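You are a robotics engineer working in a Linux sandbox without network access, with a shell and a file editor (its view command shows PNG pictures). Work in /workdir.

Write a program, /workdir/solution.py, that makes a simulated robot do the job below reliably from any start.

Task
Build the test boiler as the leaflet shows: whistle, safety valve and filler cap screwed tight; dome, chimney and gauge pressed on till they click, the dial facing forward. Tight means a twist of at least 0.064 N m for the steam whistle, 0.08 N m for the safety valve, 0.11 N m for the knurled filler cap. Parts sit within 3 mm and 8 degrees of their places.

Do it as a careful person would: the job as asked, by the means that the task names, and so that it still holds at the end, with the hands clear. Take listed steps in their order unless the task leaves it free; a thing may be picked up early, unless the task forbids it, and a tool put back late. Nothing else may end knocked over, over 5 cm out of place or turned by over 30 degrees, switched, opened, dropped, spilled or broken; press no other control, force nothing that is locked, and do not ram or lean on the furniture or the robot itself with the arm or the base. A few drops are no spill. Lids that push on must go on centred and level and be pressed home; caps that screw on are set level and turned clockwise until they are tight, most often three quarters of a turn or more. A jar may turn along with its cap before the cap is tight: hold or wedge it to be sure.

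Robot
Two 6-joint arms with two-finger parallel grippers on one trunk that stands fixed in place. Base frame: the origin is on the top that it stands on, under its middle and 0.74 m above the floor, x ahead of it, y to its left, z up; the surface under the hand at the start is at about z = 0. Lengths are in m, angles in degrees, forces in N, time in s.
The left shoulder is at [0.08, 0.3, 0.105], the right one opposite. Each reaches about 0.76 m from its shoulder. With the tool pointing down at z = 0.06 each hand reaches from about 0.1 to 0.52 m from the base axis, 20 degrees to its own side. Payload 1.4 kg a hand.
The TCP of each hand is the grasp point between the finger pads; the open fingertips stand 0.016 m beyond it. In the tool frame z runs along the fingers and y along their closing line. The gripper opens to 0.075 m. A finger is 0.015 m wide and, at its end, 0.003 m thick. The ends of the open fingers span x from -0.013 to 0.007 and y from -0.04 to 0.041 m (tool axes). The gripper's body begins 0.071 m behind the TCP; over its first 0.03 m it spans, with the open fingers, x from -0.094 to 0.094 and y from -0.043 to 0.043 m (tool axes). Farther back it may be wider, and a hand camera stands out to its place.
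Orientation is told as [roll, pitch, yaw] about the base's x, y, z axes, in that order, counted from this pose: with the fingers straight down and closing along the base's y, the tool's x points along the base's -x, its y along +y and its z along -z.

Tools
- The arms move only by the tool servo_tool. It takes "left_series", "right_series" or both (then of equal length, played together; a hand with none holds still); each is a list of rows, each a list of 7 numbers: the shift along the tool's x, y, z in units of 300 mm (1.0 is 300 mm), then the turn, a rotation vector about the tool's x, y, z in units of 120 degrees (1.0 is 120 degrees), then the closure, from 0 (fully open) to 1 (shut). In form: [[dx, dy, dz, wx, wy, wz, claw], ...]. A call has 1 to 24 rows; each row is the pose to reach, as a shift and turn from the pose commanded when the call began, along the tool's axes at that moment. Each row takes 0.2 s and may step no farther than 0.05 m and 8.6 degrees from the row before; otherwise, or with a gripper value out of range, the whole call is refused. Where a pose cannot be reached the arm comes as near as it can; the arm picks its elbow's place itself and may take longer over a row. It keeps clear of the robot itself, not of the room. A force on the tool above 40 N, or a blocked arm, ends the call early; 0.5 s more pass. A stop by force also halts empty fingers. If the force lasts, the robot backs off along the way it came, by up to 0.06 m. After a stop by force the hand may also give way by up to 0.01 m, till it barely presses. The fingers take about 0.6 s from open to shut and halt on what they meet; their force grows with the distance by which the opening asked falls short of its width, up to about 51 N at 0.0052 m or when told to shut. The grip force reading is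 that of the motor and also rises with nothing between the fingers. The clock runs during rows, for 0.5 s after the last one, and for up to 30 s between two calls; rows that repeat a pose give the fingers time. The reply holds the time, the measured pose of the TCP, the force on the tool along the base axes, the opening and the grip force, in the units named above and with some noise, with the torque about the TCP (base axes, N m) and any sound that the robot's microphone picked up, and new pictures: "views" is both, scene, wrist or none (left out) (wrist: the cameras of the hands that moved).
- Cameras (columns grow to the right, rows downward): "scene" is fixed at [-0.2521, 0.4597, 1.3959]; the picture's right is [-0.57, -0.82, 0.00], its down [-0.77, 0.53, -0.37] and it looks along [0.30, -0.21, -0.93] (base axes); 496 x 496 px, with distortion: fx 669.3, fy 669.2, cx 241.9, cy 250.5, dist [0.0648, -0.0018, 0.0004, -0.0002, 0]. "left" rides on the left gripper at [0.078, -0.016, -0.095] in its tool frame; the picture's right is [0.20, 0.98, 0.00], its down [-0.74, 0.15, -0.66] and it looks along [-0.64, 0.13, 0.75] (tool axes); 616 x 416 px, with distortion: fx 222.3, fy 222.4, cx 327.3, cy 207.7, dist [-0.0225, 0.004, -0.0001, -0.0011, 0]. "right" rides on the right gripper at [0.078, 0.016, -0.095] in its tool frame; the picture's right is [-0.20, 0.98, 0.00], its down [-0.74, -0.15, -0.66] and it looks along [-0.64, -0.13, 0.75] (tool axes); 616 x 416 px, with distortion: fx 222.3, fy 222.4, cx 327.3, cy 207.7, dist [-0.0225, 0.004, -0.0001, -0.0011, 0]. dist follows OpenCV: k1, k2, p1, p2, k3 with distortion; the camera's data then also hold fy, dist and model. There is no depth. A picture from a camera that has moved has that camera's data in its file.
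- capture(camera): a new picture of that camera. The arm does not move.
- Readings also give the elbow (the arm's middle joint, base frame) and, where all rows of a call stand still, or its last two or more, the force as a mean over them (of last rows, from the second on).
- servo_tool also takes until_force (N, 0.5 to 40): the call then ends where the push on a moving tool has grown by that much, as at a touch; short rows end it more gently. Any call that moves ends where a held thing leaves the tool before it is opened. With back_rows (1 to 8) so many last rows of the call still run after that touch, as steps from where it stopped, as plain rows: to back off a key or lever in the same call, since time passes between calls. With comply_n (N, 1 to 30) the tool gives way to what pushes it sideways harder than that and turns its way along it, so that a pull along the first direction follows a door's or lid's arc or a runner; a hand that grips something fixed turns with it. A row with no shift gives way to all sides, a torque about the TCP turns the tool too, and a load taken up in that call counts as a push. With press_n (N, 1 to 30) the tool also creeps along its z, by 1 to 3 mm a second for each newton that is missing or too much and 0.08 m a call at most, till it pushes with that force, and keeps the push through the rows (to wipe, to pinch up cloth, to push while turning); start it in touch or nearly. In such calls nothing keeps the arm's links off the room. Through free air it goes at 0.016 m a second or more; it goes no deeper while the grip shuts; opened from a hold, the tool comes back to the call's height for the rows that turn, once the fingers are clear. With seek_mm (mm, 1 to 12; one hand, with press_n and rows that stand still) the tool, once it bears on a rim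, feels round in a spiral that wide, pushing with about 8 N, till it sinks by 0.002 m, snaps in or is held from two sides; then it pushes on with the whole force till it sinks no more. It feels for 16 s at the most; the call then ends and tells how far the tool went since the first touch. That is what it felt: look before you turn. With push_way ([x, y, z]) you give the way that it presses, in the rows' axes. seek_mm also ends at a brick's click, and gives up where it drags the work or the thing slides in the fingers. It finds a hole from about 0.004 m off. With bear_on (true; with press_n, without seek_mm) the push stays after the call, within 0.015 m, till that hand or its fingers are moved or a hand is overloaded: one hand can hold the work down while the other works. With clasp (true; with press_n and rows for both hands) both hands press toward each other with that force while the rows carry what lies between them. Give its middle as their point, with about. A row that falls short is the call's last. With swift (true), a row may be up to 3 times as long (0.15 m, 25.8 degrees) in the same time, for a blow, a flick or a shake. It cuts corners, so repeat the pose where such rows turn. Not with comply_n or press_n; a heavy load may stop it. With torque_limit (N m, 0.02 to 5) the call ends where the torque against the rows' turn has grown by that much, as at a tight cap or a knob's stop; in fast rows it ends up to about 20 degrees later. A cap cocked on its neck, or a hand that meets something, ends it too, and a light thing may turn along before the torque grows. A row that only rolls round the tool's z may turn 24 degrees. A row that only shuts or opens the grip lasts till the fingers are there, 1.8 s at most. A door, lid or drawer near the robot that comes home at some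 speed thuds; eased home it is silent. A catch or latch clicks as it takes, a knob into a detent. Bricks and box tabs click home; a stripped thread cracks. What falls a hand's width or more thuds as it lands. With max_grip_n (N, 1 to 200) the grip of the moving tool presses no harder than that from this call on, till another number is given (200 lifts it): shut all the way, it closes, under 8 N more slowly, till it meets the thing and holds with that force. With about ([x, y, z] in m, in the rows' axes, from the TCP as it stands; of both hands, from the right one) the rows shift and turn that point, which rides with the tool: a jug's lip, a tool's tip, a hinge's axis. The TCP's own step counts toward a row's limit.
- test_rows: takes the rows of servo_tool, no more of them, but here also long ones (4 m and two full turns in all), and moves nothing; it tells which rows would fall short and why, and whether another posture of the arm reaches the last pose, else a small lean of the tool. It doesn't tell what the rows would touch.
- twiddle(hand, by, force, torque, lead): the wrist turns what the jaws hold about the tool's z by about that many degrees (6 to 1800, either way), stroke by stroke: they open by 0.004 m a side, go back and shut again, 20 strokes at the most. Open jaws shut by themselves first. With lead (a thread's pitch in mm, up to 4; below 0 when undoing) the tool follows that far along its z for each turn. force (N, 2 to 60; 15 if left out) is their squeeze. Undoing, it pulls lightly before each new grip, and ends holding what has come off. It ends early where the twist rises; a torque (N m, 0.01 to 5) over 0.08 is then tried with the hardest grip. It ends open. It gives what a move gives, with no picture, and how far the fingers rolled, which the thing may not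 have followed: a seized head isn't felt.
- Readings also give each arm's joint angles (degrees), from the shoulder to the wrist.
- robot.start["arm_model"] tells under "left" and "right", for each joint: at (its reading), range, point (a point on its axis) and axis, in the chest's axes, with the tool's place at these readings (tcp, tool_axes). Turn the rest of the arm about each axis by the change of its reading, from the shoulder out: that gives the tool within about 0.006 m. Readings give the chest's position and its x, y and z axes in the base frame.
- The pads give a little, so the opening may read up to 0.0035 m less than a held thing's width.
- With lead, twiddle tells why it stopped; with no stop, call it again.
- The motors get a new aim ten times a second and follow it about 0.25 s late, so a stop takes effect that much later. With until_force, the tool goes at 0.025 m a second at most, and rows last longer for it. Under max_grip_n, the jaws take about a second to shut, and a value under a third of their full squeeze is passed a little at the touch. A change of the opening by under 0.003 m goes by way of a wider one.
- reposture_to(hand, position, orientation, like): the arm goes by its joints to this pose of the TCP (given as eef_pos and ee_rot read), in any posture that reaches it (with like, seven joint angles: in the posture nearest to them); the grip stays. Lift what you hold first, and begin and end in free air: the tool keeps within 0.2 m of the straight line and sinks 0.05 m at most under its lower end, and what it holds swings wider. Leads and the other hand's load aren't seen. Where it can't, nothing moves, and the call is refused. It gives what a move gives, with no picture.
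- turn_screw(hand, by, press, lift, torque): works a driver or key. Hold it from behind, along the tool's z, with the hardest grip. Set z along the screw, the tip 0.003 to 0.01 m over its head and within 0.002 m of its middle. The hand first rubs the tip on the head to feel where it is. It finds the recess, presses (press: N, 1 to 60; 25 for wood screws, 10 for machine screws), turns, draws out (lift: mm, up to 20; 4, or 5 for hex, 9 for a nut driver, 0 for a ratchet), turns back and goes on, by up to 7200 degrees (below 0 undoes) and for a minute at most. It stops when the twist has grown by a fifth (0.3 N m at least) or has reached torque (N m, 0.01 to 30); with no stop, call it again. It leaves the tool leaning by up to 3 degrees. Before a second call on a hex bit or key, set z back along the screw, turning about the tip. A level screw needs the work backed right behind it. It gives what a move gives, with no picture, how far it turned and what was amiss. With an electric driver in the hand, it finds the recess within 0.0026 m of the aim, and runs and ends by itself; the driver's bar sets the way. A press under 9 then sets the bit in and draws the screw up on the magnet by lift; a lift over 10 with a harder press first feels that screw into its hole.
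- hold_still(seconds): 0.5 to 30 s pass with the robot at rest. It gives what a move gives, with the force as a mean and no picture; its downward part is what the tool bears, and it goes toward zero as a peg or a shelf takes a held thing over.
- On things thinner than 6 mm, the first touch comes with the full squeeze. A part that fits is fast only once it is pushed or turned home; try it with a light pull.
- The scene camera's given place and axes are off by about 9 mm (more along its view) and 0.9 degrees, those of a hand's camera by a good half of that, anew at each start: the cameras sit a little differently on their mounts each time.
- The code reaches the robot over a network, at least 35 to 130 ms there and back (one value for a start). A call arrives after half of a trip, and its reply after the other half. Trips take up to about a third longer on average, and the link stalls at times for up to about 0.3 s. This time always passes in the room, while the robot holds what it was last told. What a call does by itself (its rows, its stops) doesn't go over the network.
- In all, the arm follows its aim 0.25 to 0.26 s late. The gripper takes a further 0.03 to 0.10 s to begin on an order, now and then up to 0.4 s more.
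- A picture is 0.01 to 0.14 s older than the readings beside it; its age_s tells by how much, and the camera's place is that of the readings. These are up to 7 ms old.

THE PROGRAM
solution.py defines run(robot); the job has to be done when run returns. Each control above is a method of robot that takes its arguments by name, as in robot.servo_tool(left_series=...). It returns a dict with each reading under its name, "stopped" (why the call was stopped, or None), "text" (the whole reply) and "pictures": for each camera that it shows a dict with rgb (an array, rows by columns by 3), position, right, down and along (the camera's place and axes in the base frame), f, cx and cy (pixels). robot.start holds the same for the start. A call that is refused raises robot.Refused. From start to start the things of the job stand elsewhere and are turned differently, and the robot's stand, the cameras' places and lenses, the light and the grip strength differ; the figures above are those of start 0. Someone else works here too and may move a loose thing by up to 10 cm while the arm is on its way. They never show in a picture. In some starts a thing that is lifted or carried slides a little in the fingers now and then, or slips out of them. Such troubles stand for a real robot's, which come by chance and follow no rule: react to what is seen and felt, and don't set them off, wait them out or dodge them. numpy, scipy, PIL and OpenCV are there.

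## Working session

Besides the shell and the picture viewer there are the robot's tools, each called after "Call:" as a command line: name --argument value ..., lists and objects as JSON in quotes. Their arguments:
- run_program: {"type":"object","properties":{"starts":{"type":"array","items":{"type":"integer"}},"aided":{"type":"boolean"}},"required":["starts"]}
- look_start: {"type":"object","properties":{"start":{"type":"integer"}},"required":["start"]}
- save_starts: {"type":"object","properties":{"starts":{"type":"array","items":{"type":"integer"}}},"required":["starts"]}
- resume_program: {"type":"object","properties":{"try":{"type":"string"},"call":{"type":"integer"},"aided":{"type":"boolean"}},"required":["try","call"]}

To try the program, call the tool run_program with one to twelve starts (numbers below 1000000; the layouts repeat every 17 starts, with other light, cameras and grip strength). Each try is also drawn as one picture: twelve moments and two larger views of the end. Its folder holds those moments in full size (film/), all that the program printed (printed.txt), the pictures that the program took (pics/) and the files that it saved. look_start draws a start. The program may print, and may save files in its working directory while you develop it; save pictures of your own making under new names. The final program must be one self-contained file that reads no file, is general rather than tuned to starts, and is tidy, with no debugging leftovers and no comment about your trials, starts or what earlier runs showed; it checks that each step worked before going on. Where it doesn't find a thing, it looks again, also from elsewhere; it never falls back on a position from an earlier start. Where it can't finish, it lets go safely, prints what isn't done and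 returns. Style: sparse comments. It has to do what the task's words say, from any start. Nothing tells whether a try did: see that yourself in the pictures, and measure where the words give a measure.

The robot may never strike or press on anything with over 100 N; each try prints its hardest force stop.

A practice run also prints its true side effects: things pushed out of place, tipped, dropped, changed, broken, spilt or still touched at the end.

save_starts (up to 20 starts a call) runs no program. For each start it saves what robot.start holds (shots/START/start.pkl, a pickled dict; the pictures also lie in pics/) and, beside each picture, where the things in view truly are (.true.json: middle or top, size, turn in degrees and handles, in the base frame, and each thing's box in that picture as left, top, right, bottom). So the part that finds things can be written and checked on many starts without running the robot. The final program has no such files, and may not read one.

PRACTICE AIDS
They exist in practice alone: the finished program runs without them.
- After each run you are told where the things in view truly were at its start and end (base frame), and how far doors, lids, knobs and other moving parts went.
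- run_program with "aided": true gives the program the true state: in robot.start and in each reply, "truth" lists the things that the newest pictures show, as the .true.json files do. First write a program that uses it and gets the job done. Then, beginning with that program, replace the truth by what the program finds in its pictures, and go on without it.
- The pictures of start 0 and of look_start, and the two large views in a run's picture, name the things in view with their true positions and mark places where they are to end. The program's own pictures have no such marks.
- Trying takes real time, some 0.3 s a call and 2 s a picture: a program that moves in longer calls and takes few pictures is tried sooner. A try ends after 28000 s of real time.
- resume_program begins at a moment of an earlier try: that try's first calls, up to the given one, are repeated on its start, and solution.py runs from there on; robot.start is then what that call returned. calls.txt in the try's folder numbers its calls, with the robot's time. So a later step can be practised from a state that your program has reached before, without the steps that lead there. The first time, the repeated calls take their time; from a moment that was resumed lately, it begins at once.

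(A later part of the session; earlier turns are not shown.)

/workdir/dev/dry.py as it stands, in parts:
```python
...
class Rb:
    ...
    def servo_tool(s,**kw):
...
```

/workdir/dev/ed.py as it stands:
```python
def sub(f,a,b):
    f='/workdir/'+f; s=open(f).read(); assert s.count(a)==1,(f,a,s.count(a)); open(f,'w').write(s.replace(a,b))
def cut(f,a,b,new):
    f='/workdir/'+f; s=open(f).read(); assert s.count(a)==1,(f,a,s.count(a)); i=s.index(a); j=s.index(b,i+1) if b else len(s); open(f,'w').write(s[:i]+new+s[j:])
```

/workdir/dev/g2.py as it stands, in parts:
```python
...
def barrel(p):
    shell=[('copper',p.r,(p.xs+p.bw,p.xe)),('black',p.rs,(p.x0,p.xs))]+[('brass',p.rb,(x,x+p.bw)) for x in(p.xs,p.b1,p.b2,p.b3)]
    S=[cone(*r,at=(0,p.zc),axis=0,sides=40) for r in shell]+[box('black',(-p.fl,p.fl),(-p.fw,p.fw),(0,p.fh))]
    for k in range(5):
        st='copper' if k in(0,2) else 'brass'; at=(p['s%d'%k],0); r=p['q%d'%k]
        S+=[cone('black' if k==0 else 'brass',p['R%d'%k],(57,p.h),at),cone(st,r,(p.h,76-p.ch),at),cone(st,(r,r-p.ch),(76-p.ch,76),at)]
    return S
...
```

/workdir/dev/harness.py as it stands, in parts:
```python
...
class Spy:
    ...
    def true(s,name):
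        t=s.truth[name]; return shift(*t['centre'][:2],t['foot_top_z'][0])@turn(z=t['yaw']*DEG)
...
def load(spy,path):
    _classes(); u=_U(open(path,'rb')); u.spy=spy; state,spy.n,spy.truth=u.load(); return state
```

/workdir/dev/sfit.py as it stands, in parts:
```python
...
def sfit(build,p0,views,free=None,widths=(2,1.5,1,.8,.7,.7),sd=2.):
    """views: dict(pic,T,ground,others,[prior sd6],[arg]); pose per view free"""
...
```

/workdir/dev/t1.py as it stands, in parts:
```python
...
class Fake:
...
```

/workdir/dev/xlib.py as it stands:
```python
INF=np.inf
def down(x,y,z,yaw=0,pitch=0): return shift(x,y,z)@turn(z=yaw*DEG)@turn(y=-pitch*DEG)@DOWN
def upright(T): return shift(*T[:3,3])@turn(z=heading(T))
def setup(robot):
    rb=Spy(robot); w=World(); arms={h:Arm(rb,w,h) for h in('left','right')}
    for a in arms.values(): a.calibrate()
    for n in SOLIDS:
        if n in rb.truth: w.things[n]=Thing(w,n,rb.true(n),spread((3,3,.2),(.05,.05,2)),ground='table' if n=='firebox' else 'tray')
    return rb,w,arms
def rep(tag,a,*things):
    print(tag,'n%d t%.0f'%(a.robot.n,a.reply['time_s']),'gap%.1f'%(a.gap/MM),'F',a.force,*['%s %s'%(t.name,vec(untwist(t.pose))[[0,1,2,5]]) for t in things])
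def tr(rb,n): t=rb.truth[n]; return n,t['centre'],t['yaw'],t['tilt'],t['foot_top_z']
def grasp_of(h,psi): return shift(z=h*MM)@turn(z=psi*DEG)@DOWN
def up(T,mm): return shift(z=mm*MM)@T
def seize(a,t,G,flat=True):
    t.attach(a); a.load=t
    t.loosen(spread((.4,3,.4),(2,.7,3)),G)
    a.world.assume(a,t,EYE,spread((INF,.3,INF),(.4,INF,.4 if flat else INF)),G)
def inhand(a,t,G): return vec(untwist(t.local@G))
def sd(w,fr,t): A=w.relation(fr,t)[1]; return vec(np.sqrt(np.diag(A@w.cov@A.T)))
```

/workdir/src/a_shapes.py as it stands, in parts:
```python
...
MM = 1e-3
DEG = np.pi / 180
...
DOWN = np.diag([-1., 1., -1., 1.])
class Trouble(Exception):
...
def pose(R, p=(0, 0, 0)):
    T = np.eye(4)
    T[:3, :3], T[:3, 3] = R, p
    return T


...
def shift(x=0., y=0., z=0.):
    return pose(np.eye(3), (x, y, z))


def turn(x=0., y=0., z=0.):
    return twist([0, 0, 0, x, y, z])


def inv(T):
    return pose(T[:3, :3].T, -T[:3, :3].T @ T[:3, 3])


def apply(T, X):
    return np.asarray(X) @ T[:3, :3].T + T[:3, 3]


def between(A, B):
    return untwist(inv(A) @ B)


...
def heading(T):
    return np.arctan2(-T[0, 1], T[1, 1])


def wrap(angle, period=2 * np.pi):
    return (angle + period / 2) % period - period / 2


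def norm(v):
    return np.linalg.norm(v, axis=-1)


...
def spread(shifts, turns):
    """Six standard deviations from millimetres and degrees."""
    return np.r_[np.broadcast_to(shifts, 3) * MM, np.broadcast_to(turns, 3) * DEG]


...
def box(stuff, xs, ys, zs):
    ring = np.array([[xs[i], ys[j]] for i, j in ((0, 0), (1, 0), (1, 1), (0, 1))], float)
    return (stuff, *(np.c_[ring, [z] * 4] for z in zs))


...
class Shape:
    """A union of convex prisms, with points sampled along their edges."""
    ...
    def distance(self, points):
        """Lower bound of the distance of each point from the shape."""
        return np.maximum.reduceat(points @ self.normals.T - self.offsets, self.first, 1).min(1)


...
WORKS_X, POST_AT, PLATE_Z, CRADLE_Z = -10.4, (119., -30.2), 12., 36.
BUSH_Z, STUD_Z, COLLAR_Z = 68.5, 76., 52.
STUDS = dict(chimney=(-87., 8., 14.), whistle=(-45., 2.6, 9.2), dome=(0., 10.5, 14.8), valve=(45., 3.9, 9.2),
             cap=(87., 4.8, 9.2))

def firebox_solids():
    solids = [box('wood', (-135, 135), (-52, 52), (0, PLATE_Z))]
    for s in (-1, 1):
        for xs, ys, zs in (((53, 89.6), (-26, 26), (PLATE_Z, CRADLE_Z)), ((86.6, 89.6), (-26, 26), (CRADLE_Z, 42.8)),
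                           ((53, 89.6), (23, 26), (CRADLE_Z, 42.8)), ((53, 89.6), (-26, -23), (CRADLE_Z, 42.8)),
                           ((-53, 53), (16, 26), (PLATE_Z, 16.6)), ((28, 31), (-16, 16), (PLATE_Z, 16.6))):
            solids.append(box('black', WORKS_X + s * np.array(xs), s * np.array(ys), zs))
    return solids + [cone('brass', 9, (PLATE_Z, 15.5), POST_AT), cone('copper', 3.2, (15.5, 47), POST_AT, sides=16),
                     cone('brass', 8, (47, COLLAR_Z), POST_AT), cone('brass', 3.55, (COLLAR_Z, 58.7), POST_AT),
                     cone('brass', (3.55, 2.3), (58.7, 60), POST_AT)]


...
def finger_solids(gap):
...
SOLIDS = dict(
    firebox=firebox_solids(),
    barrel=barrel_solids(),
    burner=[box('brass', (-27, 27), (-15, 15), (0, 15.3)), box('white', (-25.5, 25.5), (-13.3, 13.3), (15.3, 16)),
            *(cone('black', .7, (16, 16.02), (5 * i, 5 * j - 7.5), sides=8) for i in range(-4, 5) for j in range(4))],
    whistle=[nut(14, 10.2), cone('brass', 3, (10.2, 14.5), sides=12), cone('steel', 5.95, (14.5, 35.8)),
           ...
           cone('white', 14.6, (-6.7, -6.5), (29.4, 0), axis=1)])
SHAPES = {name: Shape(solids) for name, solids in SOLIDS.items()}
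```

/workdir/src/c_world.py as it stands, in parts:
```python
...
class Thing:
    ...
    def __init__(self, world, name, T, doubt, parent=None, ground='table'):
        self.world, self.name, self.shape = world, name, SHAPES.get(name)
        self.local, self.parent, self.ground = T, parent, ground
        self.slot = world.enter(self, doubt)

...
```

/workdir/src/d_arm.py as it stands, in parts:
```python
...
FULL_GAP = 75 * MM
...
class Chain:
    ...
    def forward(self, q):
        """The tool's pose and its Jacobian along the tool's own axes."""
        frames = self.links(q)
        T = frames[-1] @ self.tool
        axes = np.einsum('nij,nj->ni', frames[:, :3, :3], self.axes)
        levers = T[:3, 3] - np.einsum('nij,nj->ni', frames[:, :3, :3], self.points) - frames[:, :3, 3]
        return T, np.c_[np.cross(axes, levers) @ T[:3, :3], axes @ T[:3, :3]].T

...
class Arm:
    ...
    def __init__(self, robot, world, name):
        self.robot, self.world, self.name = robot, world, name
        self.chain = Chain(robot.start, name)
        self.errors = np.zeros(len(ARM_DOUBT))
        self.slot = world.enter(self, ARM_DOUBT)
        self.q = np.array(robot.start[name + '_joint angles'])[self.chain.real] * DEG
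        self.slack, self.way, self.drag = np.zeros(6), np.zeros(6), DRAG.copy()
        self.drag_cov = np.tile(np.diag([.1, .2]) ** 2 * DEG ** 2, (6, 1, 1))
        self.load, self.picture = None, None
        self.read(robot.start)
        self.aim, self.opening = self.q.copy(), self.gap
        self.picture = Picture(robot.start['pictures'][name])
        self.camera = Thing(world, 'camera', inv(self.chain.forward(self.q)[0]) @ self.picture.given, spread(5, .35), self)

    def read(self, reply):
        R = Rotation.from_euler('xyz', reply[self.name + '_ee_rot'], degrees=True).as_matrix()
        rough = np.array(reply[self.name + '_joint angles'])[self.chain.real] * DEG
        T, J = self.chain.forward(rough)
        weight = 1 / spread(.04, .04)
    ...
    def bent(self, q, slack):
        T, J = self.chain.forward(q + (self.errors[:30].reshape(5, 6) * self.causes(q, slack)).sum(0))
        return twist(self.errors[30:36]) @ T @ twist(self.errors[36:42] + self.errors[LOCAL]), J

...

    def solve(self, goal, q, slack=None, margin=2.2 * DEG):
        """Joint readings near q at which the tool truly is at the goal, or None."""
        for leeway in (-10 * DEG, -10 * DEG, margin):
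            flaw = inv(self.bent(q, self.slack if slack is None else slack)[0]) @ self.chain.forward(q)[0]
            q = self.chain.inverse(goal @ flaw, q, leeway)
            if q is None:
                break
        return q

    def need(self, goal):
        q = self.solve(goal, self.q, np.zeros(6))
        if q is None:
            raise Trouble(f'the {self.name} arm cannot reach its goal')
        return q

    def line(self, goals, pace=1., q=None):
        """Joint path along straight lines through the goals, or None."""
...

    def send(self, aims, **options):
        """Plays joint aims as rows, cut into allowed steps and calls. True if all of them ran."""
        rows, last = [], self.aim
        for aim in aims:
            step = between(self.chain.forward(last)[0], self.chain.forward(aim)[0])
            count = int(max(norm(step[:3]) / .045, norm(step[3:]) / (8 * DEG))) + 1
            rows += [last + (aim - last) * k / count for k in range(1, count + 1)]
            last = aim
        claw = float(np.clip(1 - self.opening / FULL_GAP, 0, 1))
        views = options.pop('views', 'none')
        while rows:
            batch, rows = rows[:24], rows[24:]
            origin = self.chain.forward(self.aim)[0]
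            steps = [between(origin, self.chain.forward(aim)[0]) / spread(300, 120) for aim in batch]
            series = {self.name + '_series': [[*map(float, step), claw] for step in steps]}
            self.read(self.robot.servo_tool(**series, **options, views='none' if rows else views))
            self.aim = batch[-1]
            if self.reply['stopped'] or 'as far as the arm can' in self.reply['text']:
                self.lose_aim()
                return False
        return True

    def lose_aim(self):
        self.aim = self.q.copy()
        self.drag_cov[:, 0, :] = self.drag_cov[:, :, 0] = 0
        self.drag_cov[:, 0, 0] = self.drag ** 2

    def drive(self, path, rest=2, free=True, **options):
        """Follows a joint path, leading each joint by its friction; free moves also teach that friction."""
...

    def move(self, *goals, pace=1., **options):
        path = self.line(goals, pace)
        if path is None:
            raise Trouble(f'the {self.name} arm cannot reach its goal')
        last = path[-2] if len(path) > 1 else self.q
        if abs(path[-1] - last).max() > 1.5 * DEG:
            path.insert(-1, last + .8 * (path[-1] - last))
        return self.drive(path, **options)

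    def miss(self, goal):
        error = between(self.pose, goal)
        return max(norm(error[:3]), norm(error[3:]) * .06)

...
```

```bash
cd /workdir; python3 - <<'E'
exec(open('/workdir/dev/ed.py').read())
D='src/d_arm.py'
cut(D,"    def send(self","    def lose_aim",'''    def series(self, aims):
        origin, claw = self.chain.forward(self.aim)[0], float(np.clip(1 - self.opening / FULL_GAP, 0, 1))
        rows = [between(origin, self.chain.forward(aim)[0]) / spread(300, 120) for aim in aims]
        return {self.name + '_series': [[*map(float, row), claw] for row in rows]}

    def allows(self, path):
        """Asks the robot whether it would follow the path without meeting itself."""
        pick = np.unique(np.linspace(0, len(path) - 1, 24).round().astype(int))
        return 'fall short:' not in self.robot.test_rows(**self.series([path[i] for i in pick]))['text']

    def send(self, aims, **options):
        """Plays joint aims as rows, cut into allowed steps and calls. True if all of them ran."""
        rows, waiting = [self.aim], [np.clip(aim, *(self.chain.limits + [.3 * DEG, -.3 * DEG]).T) for aim in aims]
        while waiting:
            step = between(self.chain.forward(rows[-1])[0], self.chain.forward(waiting[0])[0])
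            if norm(step[:3]) < .048 and norm(step[3:]) < 8.3 * DEG:
                rows.append(waiting.pop(0))
            else:
                waiting.insert(0, (rows[-1] + waiting[0]) / 2)
        for k in range(1, len(rows), 24):
            self.read(self.robot.servo_tool(**self.series(rows[k:k + 24]), **options))
            self.aim = rows[k:k + 24][-1]
            if self.reply['stopped'] or 'as far as the arm can' in self.reply['text']:
                self.lose_aim()
                return False
        return True

''')
sub(D,"margin=2.2 * DEG","margin=1.8 * DEG")
cut(D,"    def move(self","    def miss",'''    def follow(self, path, **options):
        if path is None:
            raise Trouble(f'the {self.name} arm finds no way to its goal')
        last = path[-2] if len(path) > 1 else self.q
        if abs(path[-1] - last).max() > 1.5 * DEG:
            path = [*path[:-1], last + .8 * (path[-1] - last), path[-1]]
        return self.drive(path, **options)

    def move(self, *goals, pace=1., **options):
        return self.follow(self.line(goals, pace), **options)

''')
sub(D,"    def need(self",'''    def posture(self, goal):
        """Joint readings for a goal anywhere, or None."""
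        away = goal[:3, 3] + [-.044, 0, -.15] @ goal[:3, :3].T - self.chain.points[0]
        bearing = np.arctan2(away[1], away[0])
        q = np.array([-bearing, 10 * DEG, 110 * DEG, 60 * DEG, 90 * DEG, wrap(heading(goal) - bearing)])
        return self.solve(goal, q, np.zeros(6)) if abs(q[5]) < 135 * DEG and norm(away) < .62 else None

    def need(self''')
A='src/a_shapes.py'
sub(A,"SHAPES = {name: Shape(solids) for name, solids in SOLIDS.items()}\n",'''SHAPES = {name: Shape(solids) for name, solids in SOLIDS.items()}
HULLS = {name: Shape([coarse(*s) for s in solids if norm(s[2] - s[1]).max() > .5]) for name, solids in SOLIDS.items()}
''')
sub(A,"def firebox_solids",'''def coarse(stuff, a, b):
    """The same solid with eight sides at most, grown to hold it."""
    if len(a) < 16:
        return stuff, a, b
    return (stuff, *(ring.mean(0) + 1.07 * (ring[::len(ring) // 8] - ring.mean(0)) for ring in (a, b)))


def skin(solids, pitch):
    """Points spread over the sides of the solids, in metres."""
    points = []
    for _, a, b in solids:
        for t in np.linspace(0, 1, int(norm(b - a).max() / pitch) + 2):
            ring = a + t * (b - a)
            for p, q in zip(ring, np.roll(ring, -1, 0)):
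                points += list(np.linspace(p, q, int(norm(q - p) / pitch) + 1, endpoint=False))
    return np.array(points) * MM


def firebox_solids''')
sub('src/c_world.py',"self.world, self.name, self.shape = world, name, SHAPES.get(name)","self.world, self.name, self.shape, self.hull = world, name, SHAPES.get(name), HULLS.get(name)")
E
cat > src/e_space.py <<'E'
# ---------------------------------------------------------------- free space

PALM = skin([box('', (-94, 40), (-43, 43), (-71, -130)), box('', (40, 96), (-43, 43), (-78, -130))], 16)
# The left hand as balls (x, y, z, radius), for keeping clear of the robot itself.
BALLS = np.array([[85, -20, -142, 17], [-34, -5, -177, 33], [-53, 25, -59, 39], [-69, -40, -66, 25], [4, 41, -1, 3],
                  [3, -38, 3, 5], [-4, 52, -62, 14], [-8, -40, -57, 24]]) * MM
MAST = np.array([[.021, 0, 0], [-.072, 0, .3]])
SELF_MARGIN, WAY_MARGIN = 8 * MM, 16 * MM


def gap_to_rod(points, a, b):
    t = np.clip((points - a) @ (b - a) / ((b - a) @ (b - a)), 0, 1)
    return norm(points - a - t[:, None] * (b - a))


class Space:
    """The room that a hand has, at one opening and with what it carries, among the things as they now stand."""

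    def __init__(self, arm, gap, load=None, without=(), extra=()):
        self.arm = arm
        self.cloud = np.vstack([skin(finger_solids(gap / MM), 7), PALM])
        if load:
            self.cloud = np.vstack([self.cloud, apply(load.local, load.hull.points[::4])])
        things = [(t.hull, t.pose) for t in arm.world.things.values() if t is not load and t not in without]
        self.blocks = [(hull, inv(T)) for hull, T in things + list(extra)]
        self.balls = BALLS[:, :3] * [1, 1 if arm.name == 'left' else -1, 1]
        self.checked = {}

    def own_room(self, q):
        chain = self.arm.chain
        links = chain.links(q)
        balls, foot = apply(links[-1] @ chain.tool, self.balls), chain.points[0] * [1, 1, 0]
        rods = ((apply(links[0], chain.points[1]), apply(links[1], chain.points[2]), .05), (*MAST, .032),
                (foot + [0, -.073, .042], foot + [0, .073, .042], .045))
        return min((gap_to_rod(balls, a, b) - r - BALLS[:, 3]).min() for a, b, r in rods)

    def room_at(self, T):
        cloud = apply(T, self.cloud)
        room = min(cloud[:, 2].min(), .03)
        for hull, back in self.blocks:
            points = apply(back, cloud)
            near = ((points > hull.bounds[0] - room) & (points < hull.bounds[1] + room)).all(1)
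            if near.any():
                room = min(room, hull.distance(points[near]).min())
        return room

    def room(self, q):
        if q is None or self.own_room(q) < SELF_MARGIN:
            return -1.
        return self.room_at(self.arm.bent(q, np.zeros(6))[0])

    def leg(self, a, b):
        step = between(self.arm.chain.forward(a)[0], self.arm.chain.forward(b)[0])
        count = int(max(norm(step[:3]) / .025, norm(step[3:]) / (6 * DEG), abs(b - a).max() / (6 * DEG))) + 1
        return [a + (b - a) * k / count for k in range(1, count + 1)]

    def passable(self, path, ends):
        """Near its ends a way may be as tight as they are; farther off it must keep the full margin."""
        for q in path:
            T = self.arm.bent(q, np.zeros(6))[0]
            far = [norm(T[:3, 3] - at) for at, _, _ in ends]
            if self.own_room(q) < min(SELF_MARGIN, *(own + .1 * d - MM for d, (_, _, own) in zip(far, ends))):
                return False
            if self.room_at(T) < min(WAY_MARGIN, *(room + .15 * d - MM for d, (_, room, _) in zip(far, ends))):
                return False
        return True

    def end(self, q):
        T = self.arm.bent(q, np.zeros(6))[0]
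        return T[:3, 3], self.room_at(T), self.own_room(q)

    def route(self, goal):
        """A clear joint path from where the arm is, straight or by way of raised postures; or None."""
        arm, start = self.arm, self.arm.q
        ends, known = [self.end(start), self.end(goal)], {}

        def clear(a, b):
            key = a.tobytes() + b.tobytes()
            if key not in known:
                known[key] = self.passable([a + (b - a) * t for t in fractions(2 * len(self.leg(a, b)))], ends)
            return known[key]

        def raised(t):
            middle = start + (goal - start) * t
            return [np.r_[middle[0], q[1:5], middle[5]] for q in arm.cruising]

        ways = [[]] + [[v] for t in (0, .25, .5, .75, 1) for v in raised(t)]
        ways += [[v, w] for v in raised(0) for w in raised(1)]
        ways.sort(key=lambda way: norm(np.diff([start, *way, goal], axis=0) * [1, 1, 1, .6, .6, .3]).sum())
        for way in ways:
            legs = list(zip([start, *way], [*way, goal]))
            if all(clear(a, b) for a, b in legs):
                path = [q for a, b in legs for q in self.leg(a, b) + [b]][:-1]
                if arm.allows(path):
                    return path
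        return None


def fractions(count):
    """Even steps from 0 to 1, in an order that meets an obstacle early."""
    return sorted(np.arange(1, count + 1) / count, key=lambda t: (t * count * .618034) % 1)


E
python3 - <<'E'
exec(open('/workdir/dev/ed.py').read())
sub('src/d_arm.py',"spread(5, .35), self)\n","""spread(5, .35), self)
        foot = shift(*self.chain.points[0, :2])
        raised = (foot @ shift(r, 0, z) @ turn(y=-lean * DEG) @ DOWN
                  for r in (.15, .2, .27, .36) for z, lean in ((.1, 0), (.15, 0), (.19, 15), (.24, 30)))
        self.cruising = [q for q in map(self.posture, raised) if q is not None]
""")
E
cat > dev/t2.py <<'E'
exec(open('/workdir/dev/sfit.py').read())
import json
def world_of(i):
    d='/workdir/shots/%d/'%i; st=pickle.load(open(d+'start.pkl','rb')); st['truth']=sum((json.load(open(d+'pics/000_%s.true.json'%c))['things'] for c in('scene','left','right')),[])
    return setup(Fake(st))
PAD=shift(z=9*MM)
def grasp(h,psi,pitch,dx=0): return shift(dx*MM,0,h*MM)@turn(z=psi*DEG)@DOWN@turn(y=pitch*DEG)@inv(PAD)
if __name__=='__main__':
  for i,h in((0,'left'),(5,'right')):
    rb,w,arms=world_of(i); a=arms[h]; T=w.things; fb=T['firebox']; print(len(a.cruising),len(Space(a,.05).cloud))
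    for name,hh,opts,seat in(('burner',13.5,[(0,44,0),(90,68,0),(180,44,0),(270,68,0)],shift(WORKS_X*MM,0,.012)),('barrel',30,[(p,75,dx) for p in(0,180) for dx in(-20,0,20)],shift(WORKS_X*MM,0,.036))):
        for psi,gap,dx in opts:
            sp=Space(a,gap*MM,without=[T[name]]); row=[]
            for pitch in(-30,-20,-10,0,10,20,30):
                G=grasp(hh,psi,pitch,dx); f=lambda X: (lambda q: '   -   ' if q is None else '%3.0f/%3.0f'%(sp.room_at(X)/MM,sp.own_room(q)/MM))(a.posture(X))
                row.append(f(T[name].pose@G)+'>'+f(fb.pose@seat@G))
            if any(c.isdigit() for c in ''.join(row)): print(name,'%3d %3d'%(psi,dx),' | '.join(row))
E
python3 dev/t2.py
```

```text
15 810
burner   0   0    -   >  0/ 18 |    -   >  0/ 24 |    -   >  1/ 31 |    -   >  2/ 34 |    -   >  1/ 35 |    -   >  0/ 35 |   4/-37> -1/ 35
burner  90   0   9/ -2>  3/ 22 |   9/  8>  3/ 31 |   9/ 18>  3/ 41 |  -0/ 27>  3/ 51 |  -9/ 31>  3/ 54 | -21/ 32>  3/ 57 | -25/ 33>  3/ 58
burner 180   0   9/  1>   -    |   9/ 12>   -    |  10/ 22>   -    |   8/ 28>  2/ -0 |   7/ 30>  1/ -2 |   2/ 32>  0/  1 |  -2/ 33> -1/  6
burner 270   0    -   >   -    |    -   >   -    |  10/ -7>   -    |  10/-17>   -    |  10/-26>   -    |   9/-32>  3/-24 |   9/-36>  3/-39
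barrel   0 -20    -   > 26/  8 |    -   > 27/ 14 |    -   > 27/ 21 |    -   > 27/ 28 |    -   > 26/ 35 |    -   > 26/ 40 |    -   > 25/ 35
barrel   0   0    -   > 30/ 19 |    -   > 30/ 26 |    -   > 30/ 34 |    -   > 30/ 42 |    -   > 30/ 44 |    -   > 29/ 41 |    -   > 24/ 38
barrel   0  20    -   > 25/ 32 |    -   > 24/ 40 |    -   > 23/ 47 |    -   > 23/ 47 |    -   > 23/ 46 |    -   > 20/ 44 |  16/ 39> 20/ 42
barrel 180 -20  25/ 96>   -    |  26/105>   -    |  26/112>   -    |  27/114> 24/ -2 |  26/111> 23/ -6 |  25/103> 20/ -8 |  25/ 91> 20/ -7
barrel 180   0  17/ 83>   -    |  17/ 92>   -    |  17/102>   -    |  17/108> 30/  4 |  18/107> 30/ -2 |  18/101> 29/ -6 |  18/ 92> 24/ -6
barrel 180  20  17/ 71>   -    |  17/ 80>   -    |  17/ 88>   -    |  17/ 96>   -    |  17/ 97> 26/  5 |  17/ 99> 26/  0 |  16/ 92> 25/ -1
15 810
burner   0   0    -   >   -    |    -   >   -    |    -   >   -    |    -   >   -    |    -   >   -    |    -   >   -    |    -   > -1/  8
burner  90   0    -   >  3/ 27 |   9/ 22>  3/ 35 |   9/ 34>  3/ 45 |   0/ 53>  3/ 56 |  -9/ 77>  3/ 62 | -21/ 81>  3/ 64 | -24/ 83>  3/ 64
burner 180   0   9/ 39> -0/ 25 |   9/ 43>  0/ 30 |  10/ 48>  1/ 34 |   8/ 53>  2/ 36 |   7/ 53>  1/ 37 |    -   >  0/ 38 |    -   > -1/ 38
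barrel   0   0    -   >   -    |    -   >   -    |    -   >   -    |    -   >   -    |    -   >   -    |    -   >   -    |    -   > 24/ -3
barrel   0  20    -   >   -    |    -   >   -    |    -   >   -    |    -   >   -    |    -   >   -    |    -   >   -    |    -   > 20/ -7
barrel 180 -20  25/135> 25/ 39 |  26/142> 24/ 44 |  26/133> 23/ 47 |  27/ 82> 24/ 48 |    -   > 23/ 47 |    -   > 20/ 46 |    -   > 20/ 44
barrel 180   0  17/127> 30/ 26 |  17/132> 30/ 34 |  17/136> 30/ 42 |  17/ 96> 30/ 47 |    -   > 30/ 45 |    -   > 29/ 43 |    -   > 24/ 40
barrel 180  20  17/120> 26/ 14 |  17/124> 27/ 20 |  17/129> 27/ 28 |  17/107> 27/ 36 |    -   > 26/ 43 |    -   > 26/ 40 |    -   > 25/ 37
```

```bash
cd /workdir; cat > dev/t3.py <<'E'
exec(open('/workdir/dev/t2.py').read().split("if __name__")[0])
rb,w,arms=world_of(0); a=arms['left']; T=w.things; fb=T['firebox']; name='barrel'; seat=shift(WORKS_X*MM,0,.036); sp=Space(a,.072,without=[T[name]]); full=Space(a,.072)
for psi in(0,180):
  for bank in(-20,-10,10,20):
    for dx in(0,15):
        row=[]
        for pitch in((20,30,40,50) if psi==0 else (-20,-10,0,10)):
            G=shift(dx*MM,0,.0368)@turn(x=bank*DEG)@grasp(-3,psi,pitch); f=lambda X: (lambda q: '     -     ' if q is None else '%3.0f/%3.0f/%3.0f'%(full.room_at(X)/MM,sp.own_room(q)/MM,abs(q[5])/DEG))(a.posture(X))
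            row.append(f(T[name].pose@G)+'>'+f(fb.pose@seat@G))
        print('%3d %3d %3d'%(psi,bank,dx),' | '.join(row))
E
python3 dev/t3.py
```

```text
  0 -20   0      -     > 21/ 54/ 45 |   8/ 57/113>     -      |   8/ 47/110>     -      |   4/ 39/107>     -     
  0 -20  15   7/ 59/113> 16/ 58/ 44 |   7/ 53/108>     -      |   7/ 45/103>     -      |   4/ 37/ 99>     -     
  0 -10   0      -     > 26/ 49/ 38 |   6/ 49/116> 23/ 50/ 34 |   6/ 42/112>     -      |   6/ 38/108>     -     
  0 -10  15      -     > 20/ 53/ 37 |   6/ 47/111> 19/ 54/ 32 |   6/ 40/105>     -      |   6/ 36/100>     -     
  0  10   0      -     > 26/ 25/ 23 |      -     > 23/ 24/ 18 |   6/ 38/115>  7/ 24/ 13 |   4/ 29/110>     -     
  0  10  15      -     > 20/ 29/ 21 |   6/ 35/115> 19/ 29/ 16 |   6/ 35/108>  7/ 29/ 12 |   6/ 27/101>     -     
  0  20   0      -     > 21/  9/ 14 |      -     > 17/ 13/  9 |   6/ 20/115>  4/ 16/  4 |   2/ 14/109>  1/ 20/  1
  0  20  15      -     > 16/ 15/ 13 |      -     > 14/ 19/  8 |   6/ 15/109>  4/ 23/  3 |   4/ 11/101>     -     
180 -20   0   8/112/ 46>     -      |   8/113/ 44> 30/ 33/112 |   7/115/ 42> 28/ 26/105 |   8/116/ 40> 26/ 19/ 96
180 -20  15   7/102/ 49>     -      |   7/103/ 47> 29/ 39/116 |   7/104/ 44> 30/ 32/109 |   7/106/ 42> 30/ 23/101
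180 -10   0   6/105/ 42>     -      |   6/111/ 39>     -      |   6/112/ 37> 30/ 16/108 |   6/114/ 34> 30/  9/ 98
180 -10  15   6/ 96/ 45>     -      |   6/100/ 42>     -      |   6/102/ 39> 30/ 22/113 |   6/103/ 36> 30/ 13/103
180  10   0   6/ 83/ 35>     -      |   6/ 90/ 30>     -      |   6/ 93/ 26>     -      |   6/ 92/ 22> 30/-11/102
180  10  15   6/ 73/ 37>     -      |   6/ 82/ 32>     -      |   6/ 88/ 28>     -      |   6/ 88/ 24> 30/ -6/110
180  20   0   8/ 68/ 32>     -      |   8/ 73/ 26>     -      |   7/ 77/ 21>     -      |   8/ 78/ 16> 26/-20/106
180  20  15   7/ 63/ 33>     -      |   7/ 68/ 28>     -      |   7/ 71/ 23>     -      |   7/ 72/ 17> 30/-14/116
```

```bash
cd /workdir
cat > src/f_parts.py <<'E'
# ---------------------------------------------------------------- the parts and how to hold them

PAD = shift(z=9 * MM)
ALL_ROUND = range(0, 360, 15)
ANY = np.inf


def above(T, height):
    return shift(z=height) @ T


def level(T):
    return shift(*T[:3, 3]) @ turn(z=heading(T))


class Part:
    """Where a part belongs, how deep it engages, and the ways to hold it: (yaw, width) pairs, leans and banks."""

    def __init__(self, name, base, seat, depth, hold, sides, spins, leans=(0, 10, -10, 20, -20, 30), banks=(0,),
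                 force=200, torque=None, clicks=False):
        self.name, self.base, self.seat, self.depth = name, base, shift(*np.array(seat) * MM), depth * MM
        self.spins, self.force, self.torque, self.clicks = spins, force, torque, clicks
        self.round = len(spins) > 2
        self.tilts = sorted(((lean, bank) for lean in leans for bank in banks), key=norm)
        self.hold, self.sides = hold, sides

    def grasps(self, lean, bank):
        return [(shift(z=self.hold * MM) @ turn(x=bank * DEG) @ turn(z=yaw * DEG) @ DOWN @ turn(y=lean * DEG) @ inv(PAD),
                 width * MM) for yaw, width in self.sides]


def fitting(name, hold, width, **more):
    return Part(name, 'barrel', (STUDS[name][0], 0, BUSH_Z), STUD_Z - BUSH_Z, hold, [(yaw, width) for yaw in ALL_ROUND],
                ALL_ROUND, **more)


PARTS = [
    Part('burner', 'firebox', (WORKS_X, 0, PLATE_Z), 4.6, 14.5, [(90, 54), (270, 54), (0, 30), (180, 30)], (0, 180), force=25),
    Part('barrel', 'firebox', (WORKS_X, 0, CRADLE_Z), 6.8, 33, [(0, 56), (180, 56)], (0,), (0, 10, -10, 20, -20),
         (0, 10, -10, 18, -18)),
    fitting('whistle', 20, 12, leans=(0,), torque=.064),
    fitting('valve', 18, 14.4, leans=(0,), torque=.08),
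    fitting('cap', 15, 21.4, leans=(0,), torque=.11),
    fitting('dome', 13, 29.6, clicks=True),
    fitting('chimney', 22, 21.6, clicks=True),
    Part('gauge', 'firebox', (*POST_AT, COLLAR_Z), 8, 26, [(90, 31), (270, 31), (0, 12), (180, 12)], (0,), clicks=True)]


class Plan:
    def __init__(self, arm, grasp, width, spin):
        self.arm, self.grasp, self.width, self.spin = arm, grasp, width, spin


def ease(space, goals, enough):
    """From 0 to 1, how freely the hand stands at all of the goals; below 0 if it cannot."""
    worst = 1.
    for goal in goals:
        q = space.arm.posture(goal)
        if q is None:
            return -1.
        limits = space.arm.chain.limits
        worst = min(worst, (space.own_room(q) - SELF_MARGIN) / .02, (space.room_at(goal) - 1.5 * MM) / enough,
                    min(q[5] - limits[5, 0], limits[5, 1] - q[5]) / (25 * DEG))
        if worst < 0:
            break
    return worst


def opening_for(width):
    return min(width + 18 * MM, FULL_GAP)


def choose(arms, part, thing, seat):
    """The easiest way to take the thing and set it on the seat with one grasp, or None."""
    best, best_value, spaces = None, 0., {}

    def space(arm, gap, *without):
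        key = arm.name, gap
        if key not in spaces:
            spaces[key] = Space(arm, gap, without=[thing])
        return spaces[key]

    for lean, bank in part.tilts:
        worth = 1 / (1 + np.hypot(lean, bank) / 25)
        for arm in arms:
            setting = {}
            for grasp, width in part.grasps(lean, bank):
                if worth <= best_value:
                    return best
                at = level(thing.pose) @ grasp
                taking = ease(space(arm, opening_for(width)), [at, above(at, 15 * MM)], 8 * MM)
                if taking * worth <= best_value:
                    continue
                for spin in part.spins:
                    goal = seat @ turn(z=spin * DEG) @ grasp
                    key = round(heading(goal) / DEG) % 360 if part.round else (spin, id(grasp))
                    if key not in setting or not part.round:
                        turns = (-25, 25) if part.torque else (0,)
                        goals = [above(goal, part.depth + 4 * MM)] + [goal @ turn(z=t * DEG) for t in turns]
                        setting[key] = ease(space(arm, width + 9 * MM), goals, 2 * MM if part.name == 'burner' else 6 * MM)
                    straight = 1 - .1 * abs(wrap(heading(goal) - bearing(arm, goal))) - .03 * abs(wrap(heading(at) - bearing(arm, at)))
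                    value = min(taking, setting[key]) * worth * straight
                    if value > best_value:
                        best, best_value = Plan(arm, grasp, width, spin * DEG), value
    return best


def bearing(arm, T):
    return np.arctan2(*(T[:3, 3] - arm.chain.points[0])[1::-1])


E
cat > dev/t4.py <<'E'
exec(open('/workdir/dev/t2.py').read().split("if __name__")[0])
for i in map(int,sys.argv[1:]):
    rb,w,arms=world_of(i); T=w.things; row=[]; t0=time.time()
    if len(T)<9: print(i,'missing',set(SOLIDS)-set(T))
    for part in PARTS:
        if part.name not in T or part.base not in T: continue
        t=T[part.name]; seat=T[part.base].pose@part.seat; p=choose(arms.values(),part,t,seat)
        if p is None: row.append(part.name+' NONE'); sp=0
        else:
            at=t.pose@p.grasp; g=seat@turn(z=p.spin)@p.grasp; sp=p.spin
            row.append('%s %s %.0f>%.0f t%.0f'%(part.name[:3],p.arm.name[0],heading(at)/DEG,heading(g)/DEG,np.arccos(-g[2,2].clip(-1,1))/DEG))
        t.local=seat@turn(z=sp)
    print(i,' | '.join(row),'%.0fs'%(time.time()-t0))
E
python3 dev/t4.py 0 1 2 3 4 5 6 7 8 9 10 11 12 13 14 15 16
```

```text
0 bur l 90>-90 t0 | bar l 90>90 t18 | whi l -80>15 t0 | val l -80>-45 t0 | cap l -125>-60 t0 | dom l -95>-30 t0 | chi l -65>15 t0 | gau l -95>-90 t10 5s
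1 bur l 90>-90 t0 | bar l 90>90 t18 | whi l -75>15 t0 | val l -75>-45 t0 | cap l -150>-60 t0 | dom l -90>-30 t0 | chi l -75>15 t0 | gau l -90>-90 t10 5s
2 bur l 90>-90 t0 | bar l 90>90 t18 | whi l -70>15 t0 | val l -85>-45 t0 | cap l -160>-60 t0 | dom l -100>-30 t0 | chi l -100>15 t0 | gau r 80>90 t20 5s
3 bur l 90>-90 t0 | bar l 90>90 t18 | whi l -75>15 t0 | val l -75>-45 t0 | cap l -150>-60 t0 | dom l -90>-30 t0 | chi l -75>15 t0 | gau l -90>-90 t10 4s
4 bur l 90>-90 t0 | bar l 90>90 t18 | whi l -75>15 t0 | val l -75>-45 t0 | cap l -150>-60 t0 | dom l -90>-30 t0 | chi l -75>15 t0 | gau l -90>-90 t10 5s
5 bur r 88>90 t0 | bar r 88>90 t0 | whi r -82>45 t0 | val r -97>-15 t0 | cap r -82>-30 t0 | dom r 8>15 t0 | chi r -52>60 t0 | gauge NONE 4s
6 bur l 90>-90 t0 | bar l 90>90 t18 | whi l -75>15 t0 | val l -75>-45 t0 | cap l -150>-60 t0 | dom l -90>-30 t0 | chi l -75>15 t0 | gau l -90>-90 t10 5s
7 bur r 86>90 t0 | bar r 86>90 t0 | whi r -0>45 t0 | val r -75>-15 t0 | cap r -75>-30 t0 | dom r -90>15 t0 | chi r -60>60 t0 | gauge NONE 3s
8 bur l 90>-90 t0 | bar l 90>90 t18 | whi l -76>15 t0 | val l -76>-45 t0 | cap l -166>-60 t0 | dom l -91>-30 t0 | chi l -76>15 t0 | gau r 89>90 t20 5s
9 bur l 90>-90 t0 | bar l 90>90 t18 | whi l -73>15 t0 | val l -73>-45 t0 | cap l -163>-60 t0 | dom l -88>-30 t0 | chi l -73>15 t0 | gau r 92>90 t20 5s
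10 bur r 90>90 t10 | bar r 90>90 t0 | whi r -81>45 t0 | val r -81>-15 t0 | cap r -81>-30 t0 | dom r -96>15 t0 | chi r -51>60 t0 | gauge NONE 3s
11 bur r 90>90 t0 | bar r 90>90 t0 | whi r -70>45 t0 | val r -100>-15 t0 | cap r -85>-30 t0 | dom r 5>15 t0 | chi r -55>60 t0 | gauge NONE 3s
12 missing {'valve'}
12 bur r 90>90 t0 | bar r 90>90 t0 | whi r -72>45 t0 | cap r -72>30 t0 | dom r -102>15 t0 | chi r -57>60 t0 | gauge NONE 3s
13 bur l 90>-90 t0 | bar l 90>90 t18 | whi l -75>15 t0 | val l -75>-45 t0 | cap l -150>-60 t0 | dom l -90>-30 t0 | chi l -75>15 t0 | gau l -90>-90 t10 6s
14 bur l 90>-90 t0 | bar l 90>90 t18 | whi l -76>15 t0 | val l -76>-45 t0 | cap l 179>-60 t0 | dom l -91>-30 t0 | chi l -31>15 t0 | gau r 89>90 t20 5s
15 bur r 90>90 t10 | bar r 90>90 t0 | whi r -72>45 t0 | val r -87>-15 t0 | cap r -72>-30 t0 | dom r -102>15 t0 | chi r -57>60 t0 | gauge NONE 3s
16 bur l 90>-90 t0 | bar l 90>90 t18 | whi l -71>15 t0 | val l -86>-45 t0 | cap l -86>-60 t0 | dom l -101>-30 t0 | chi l -71>15 t0 | gau l -101>-90 t10 5s
```

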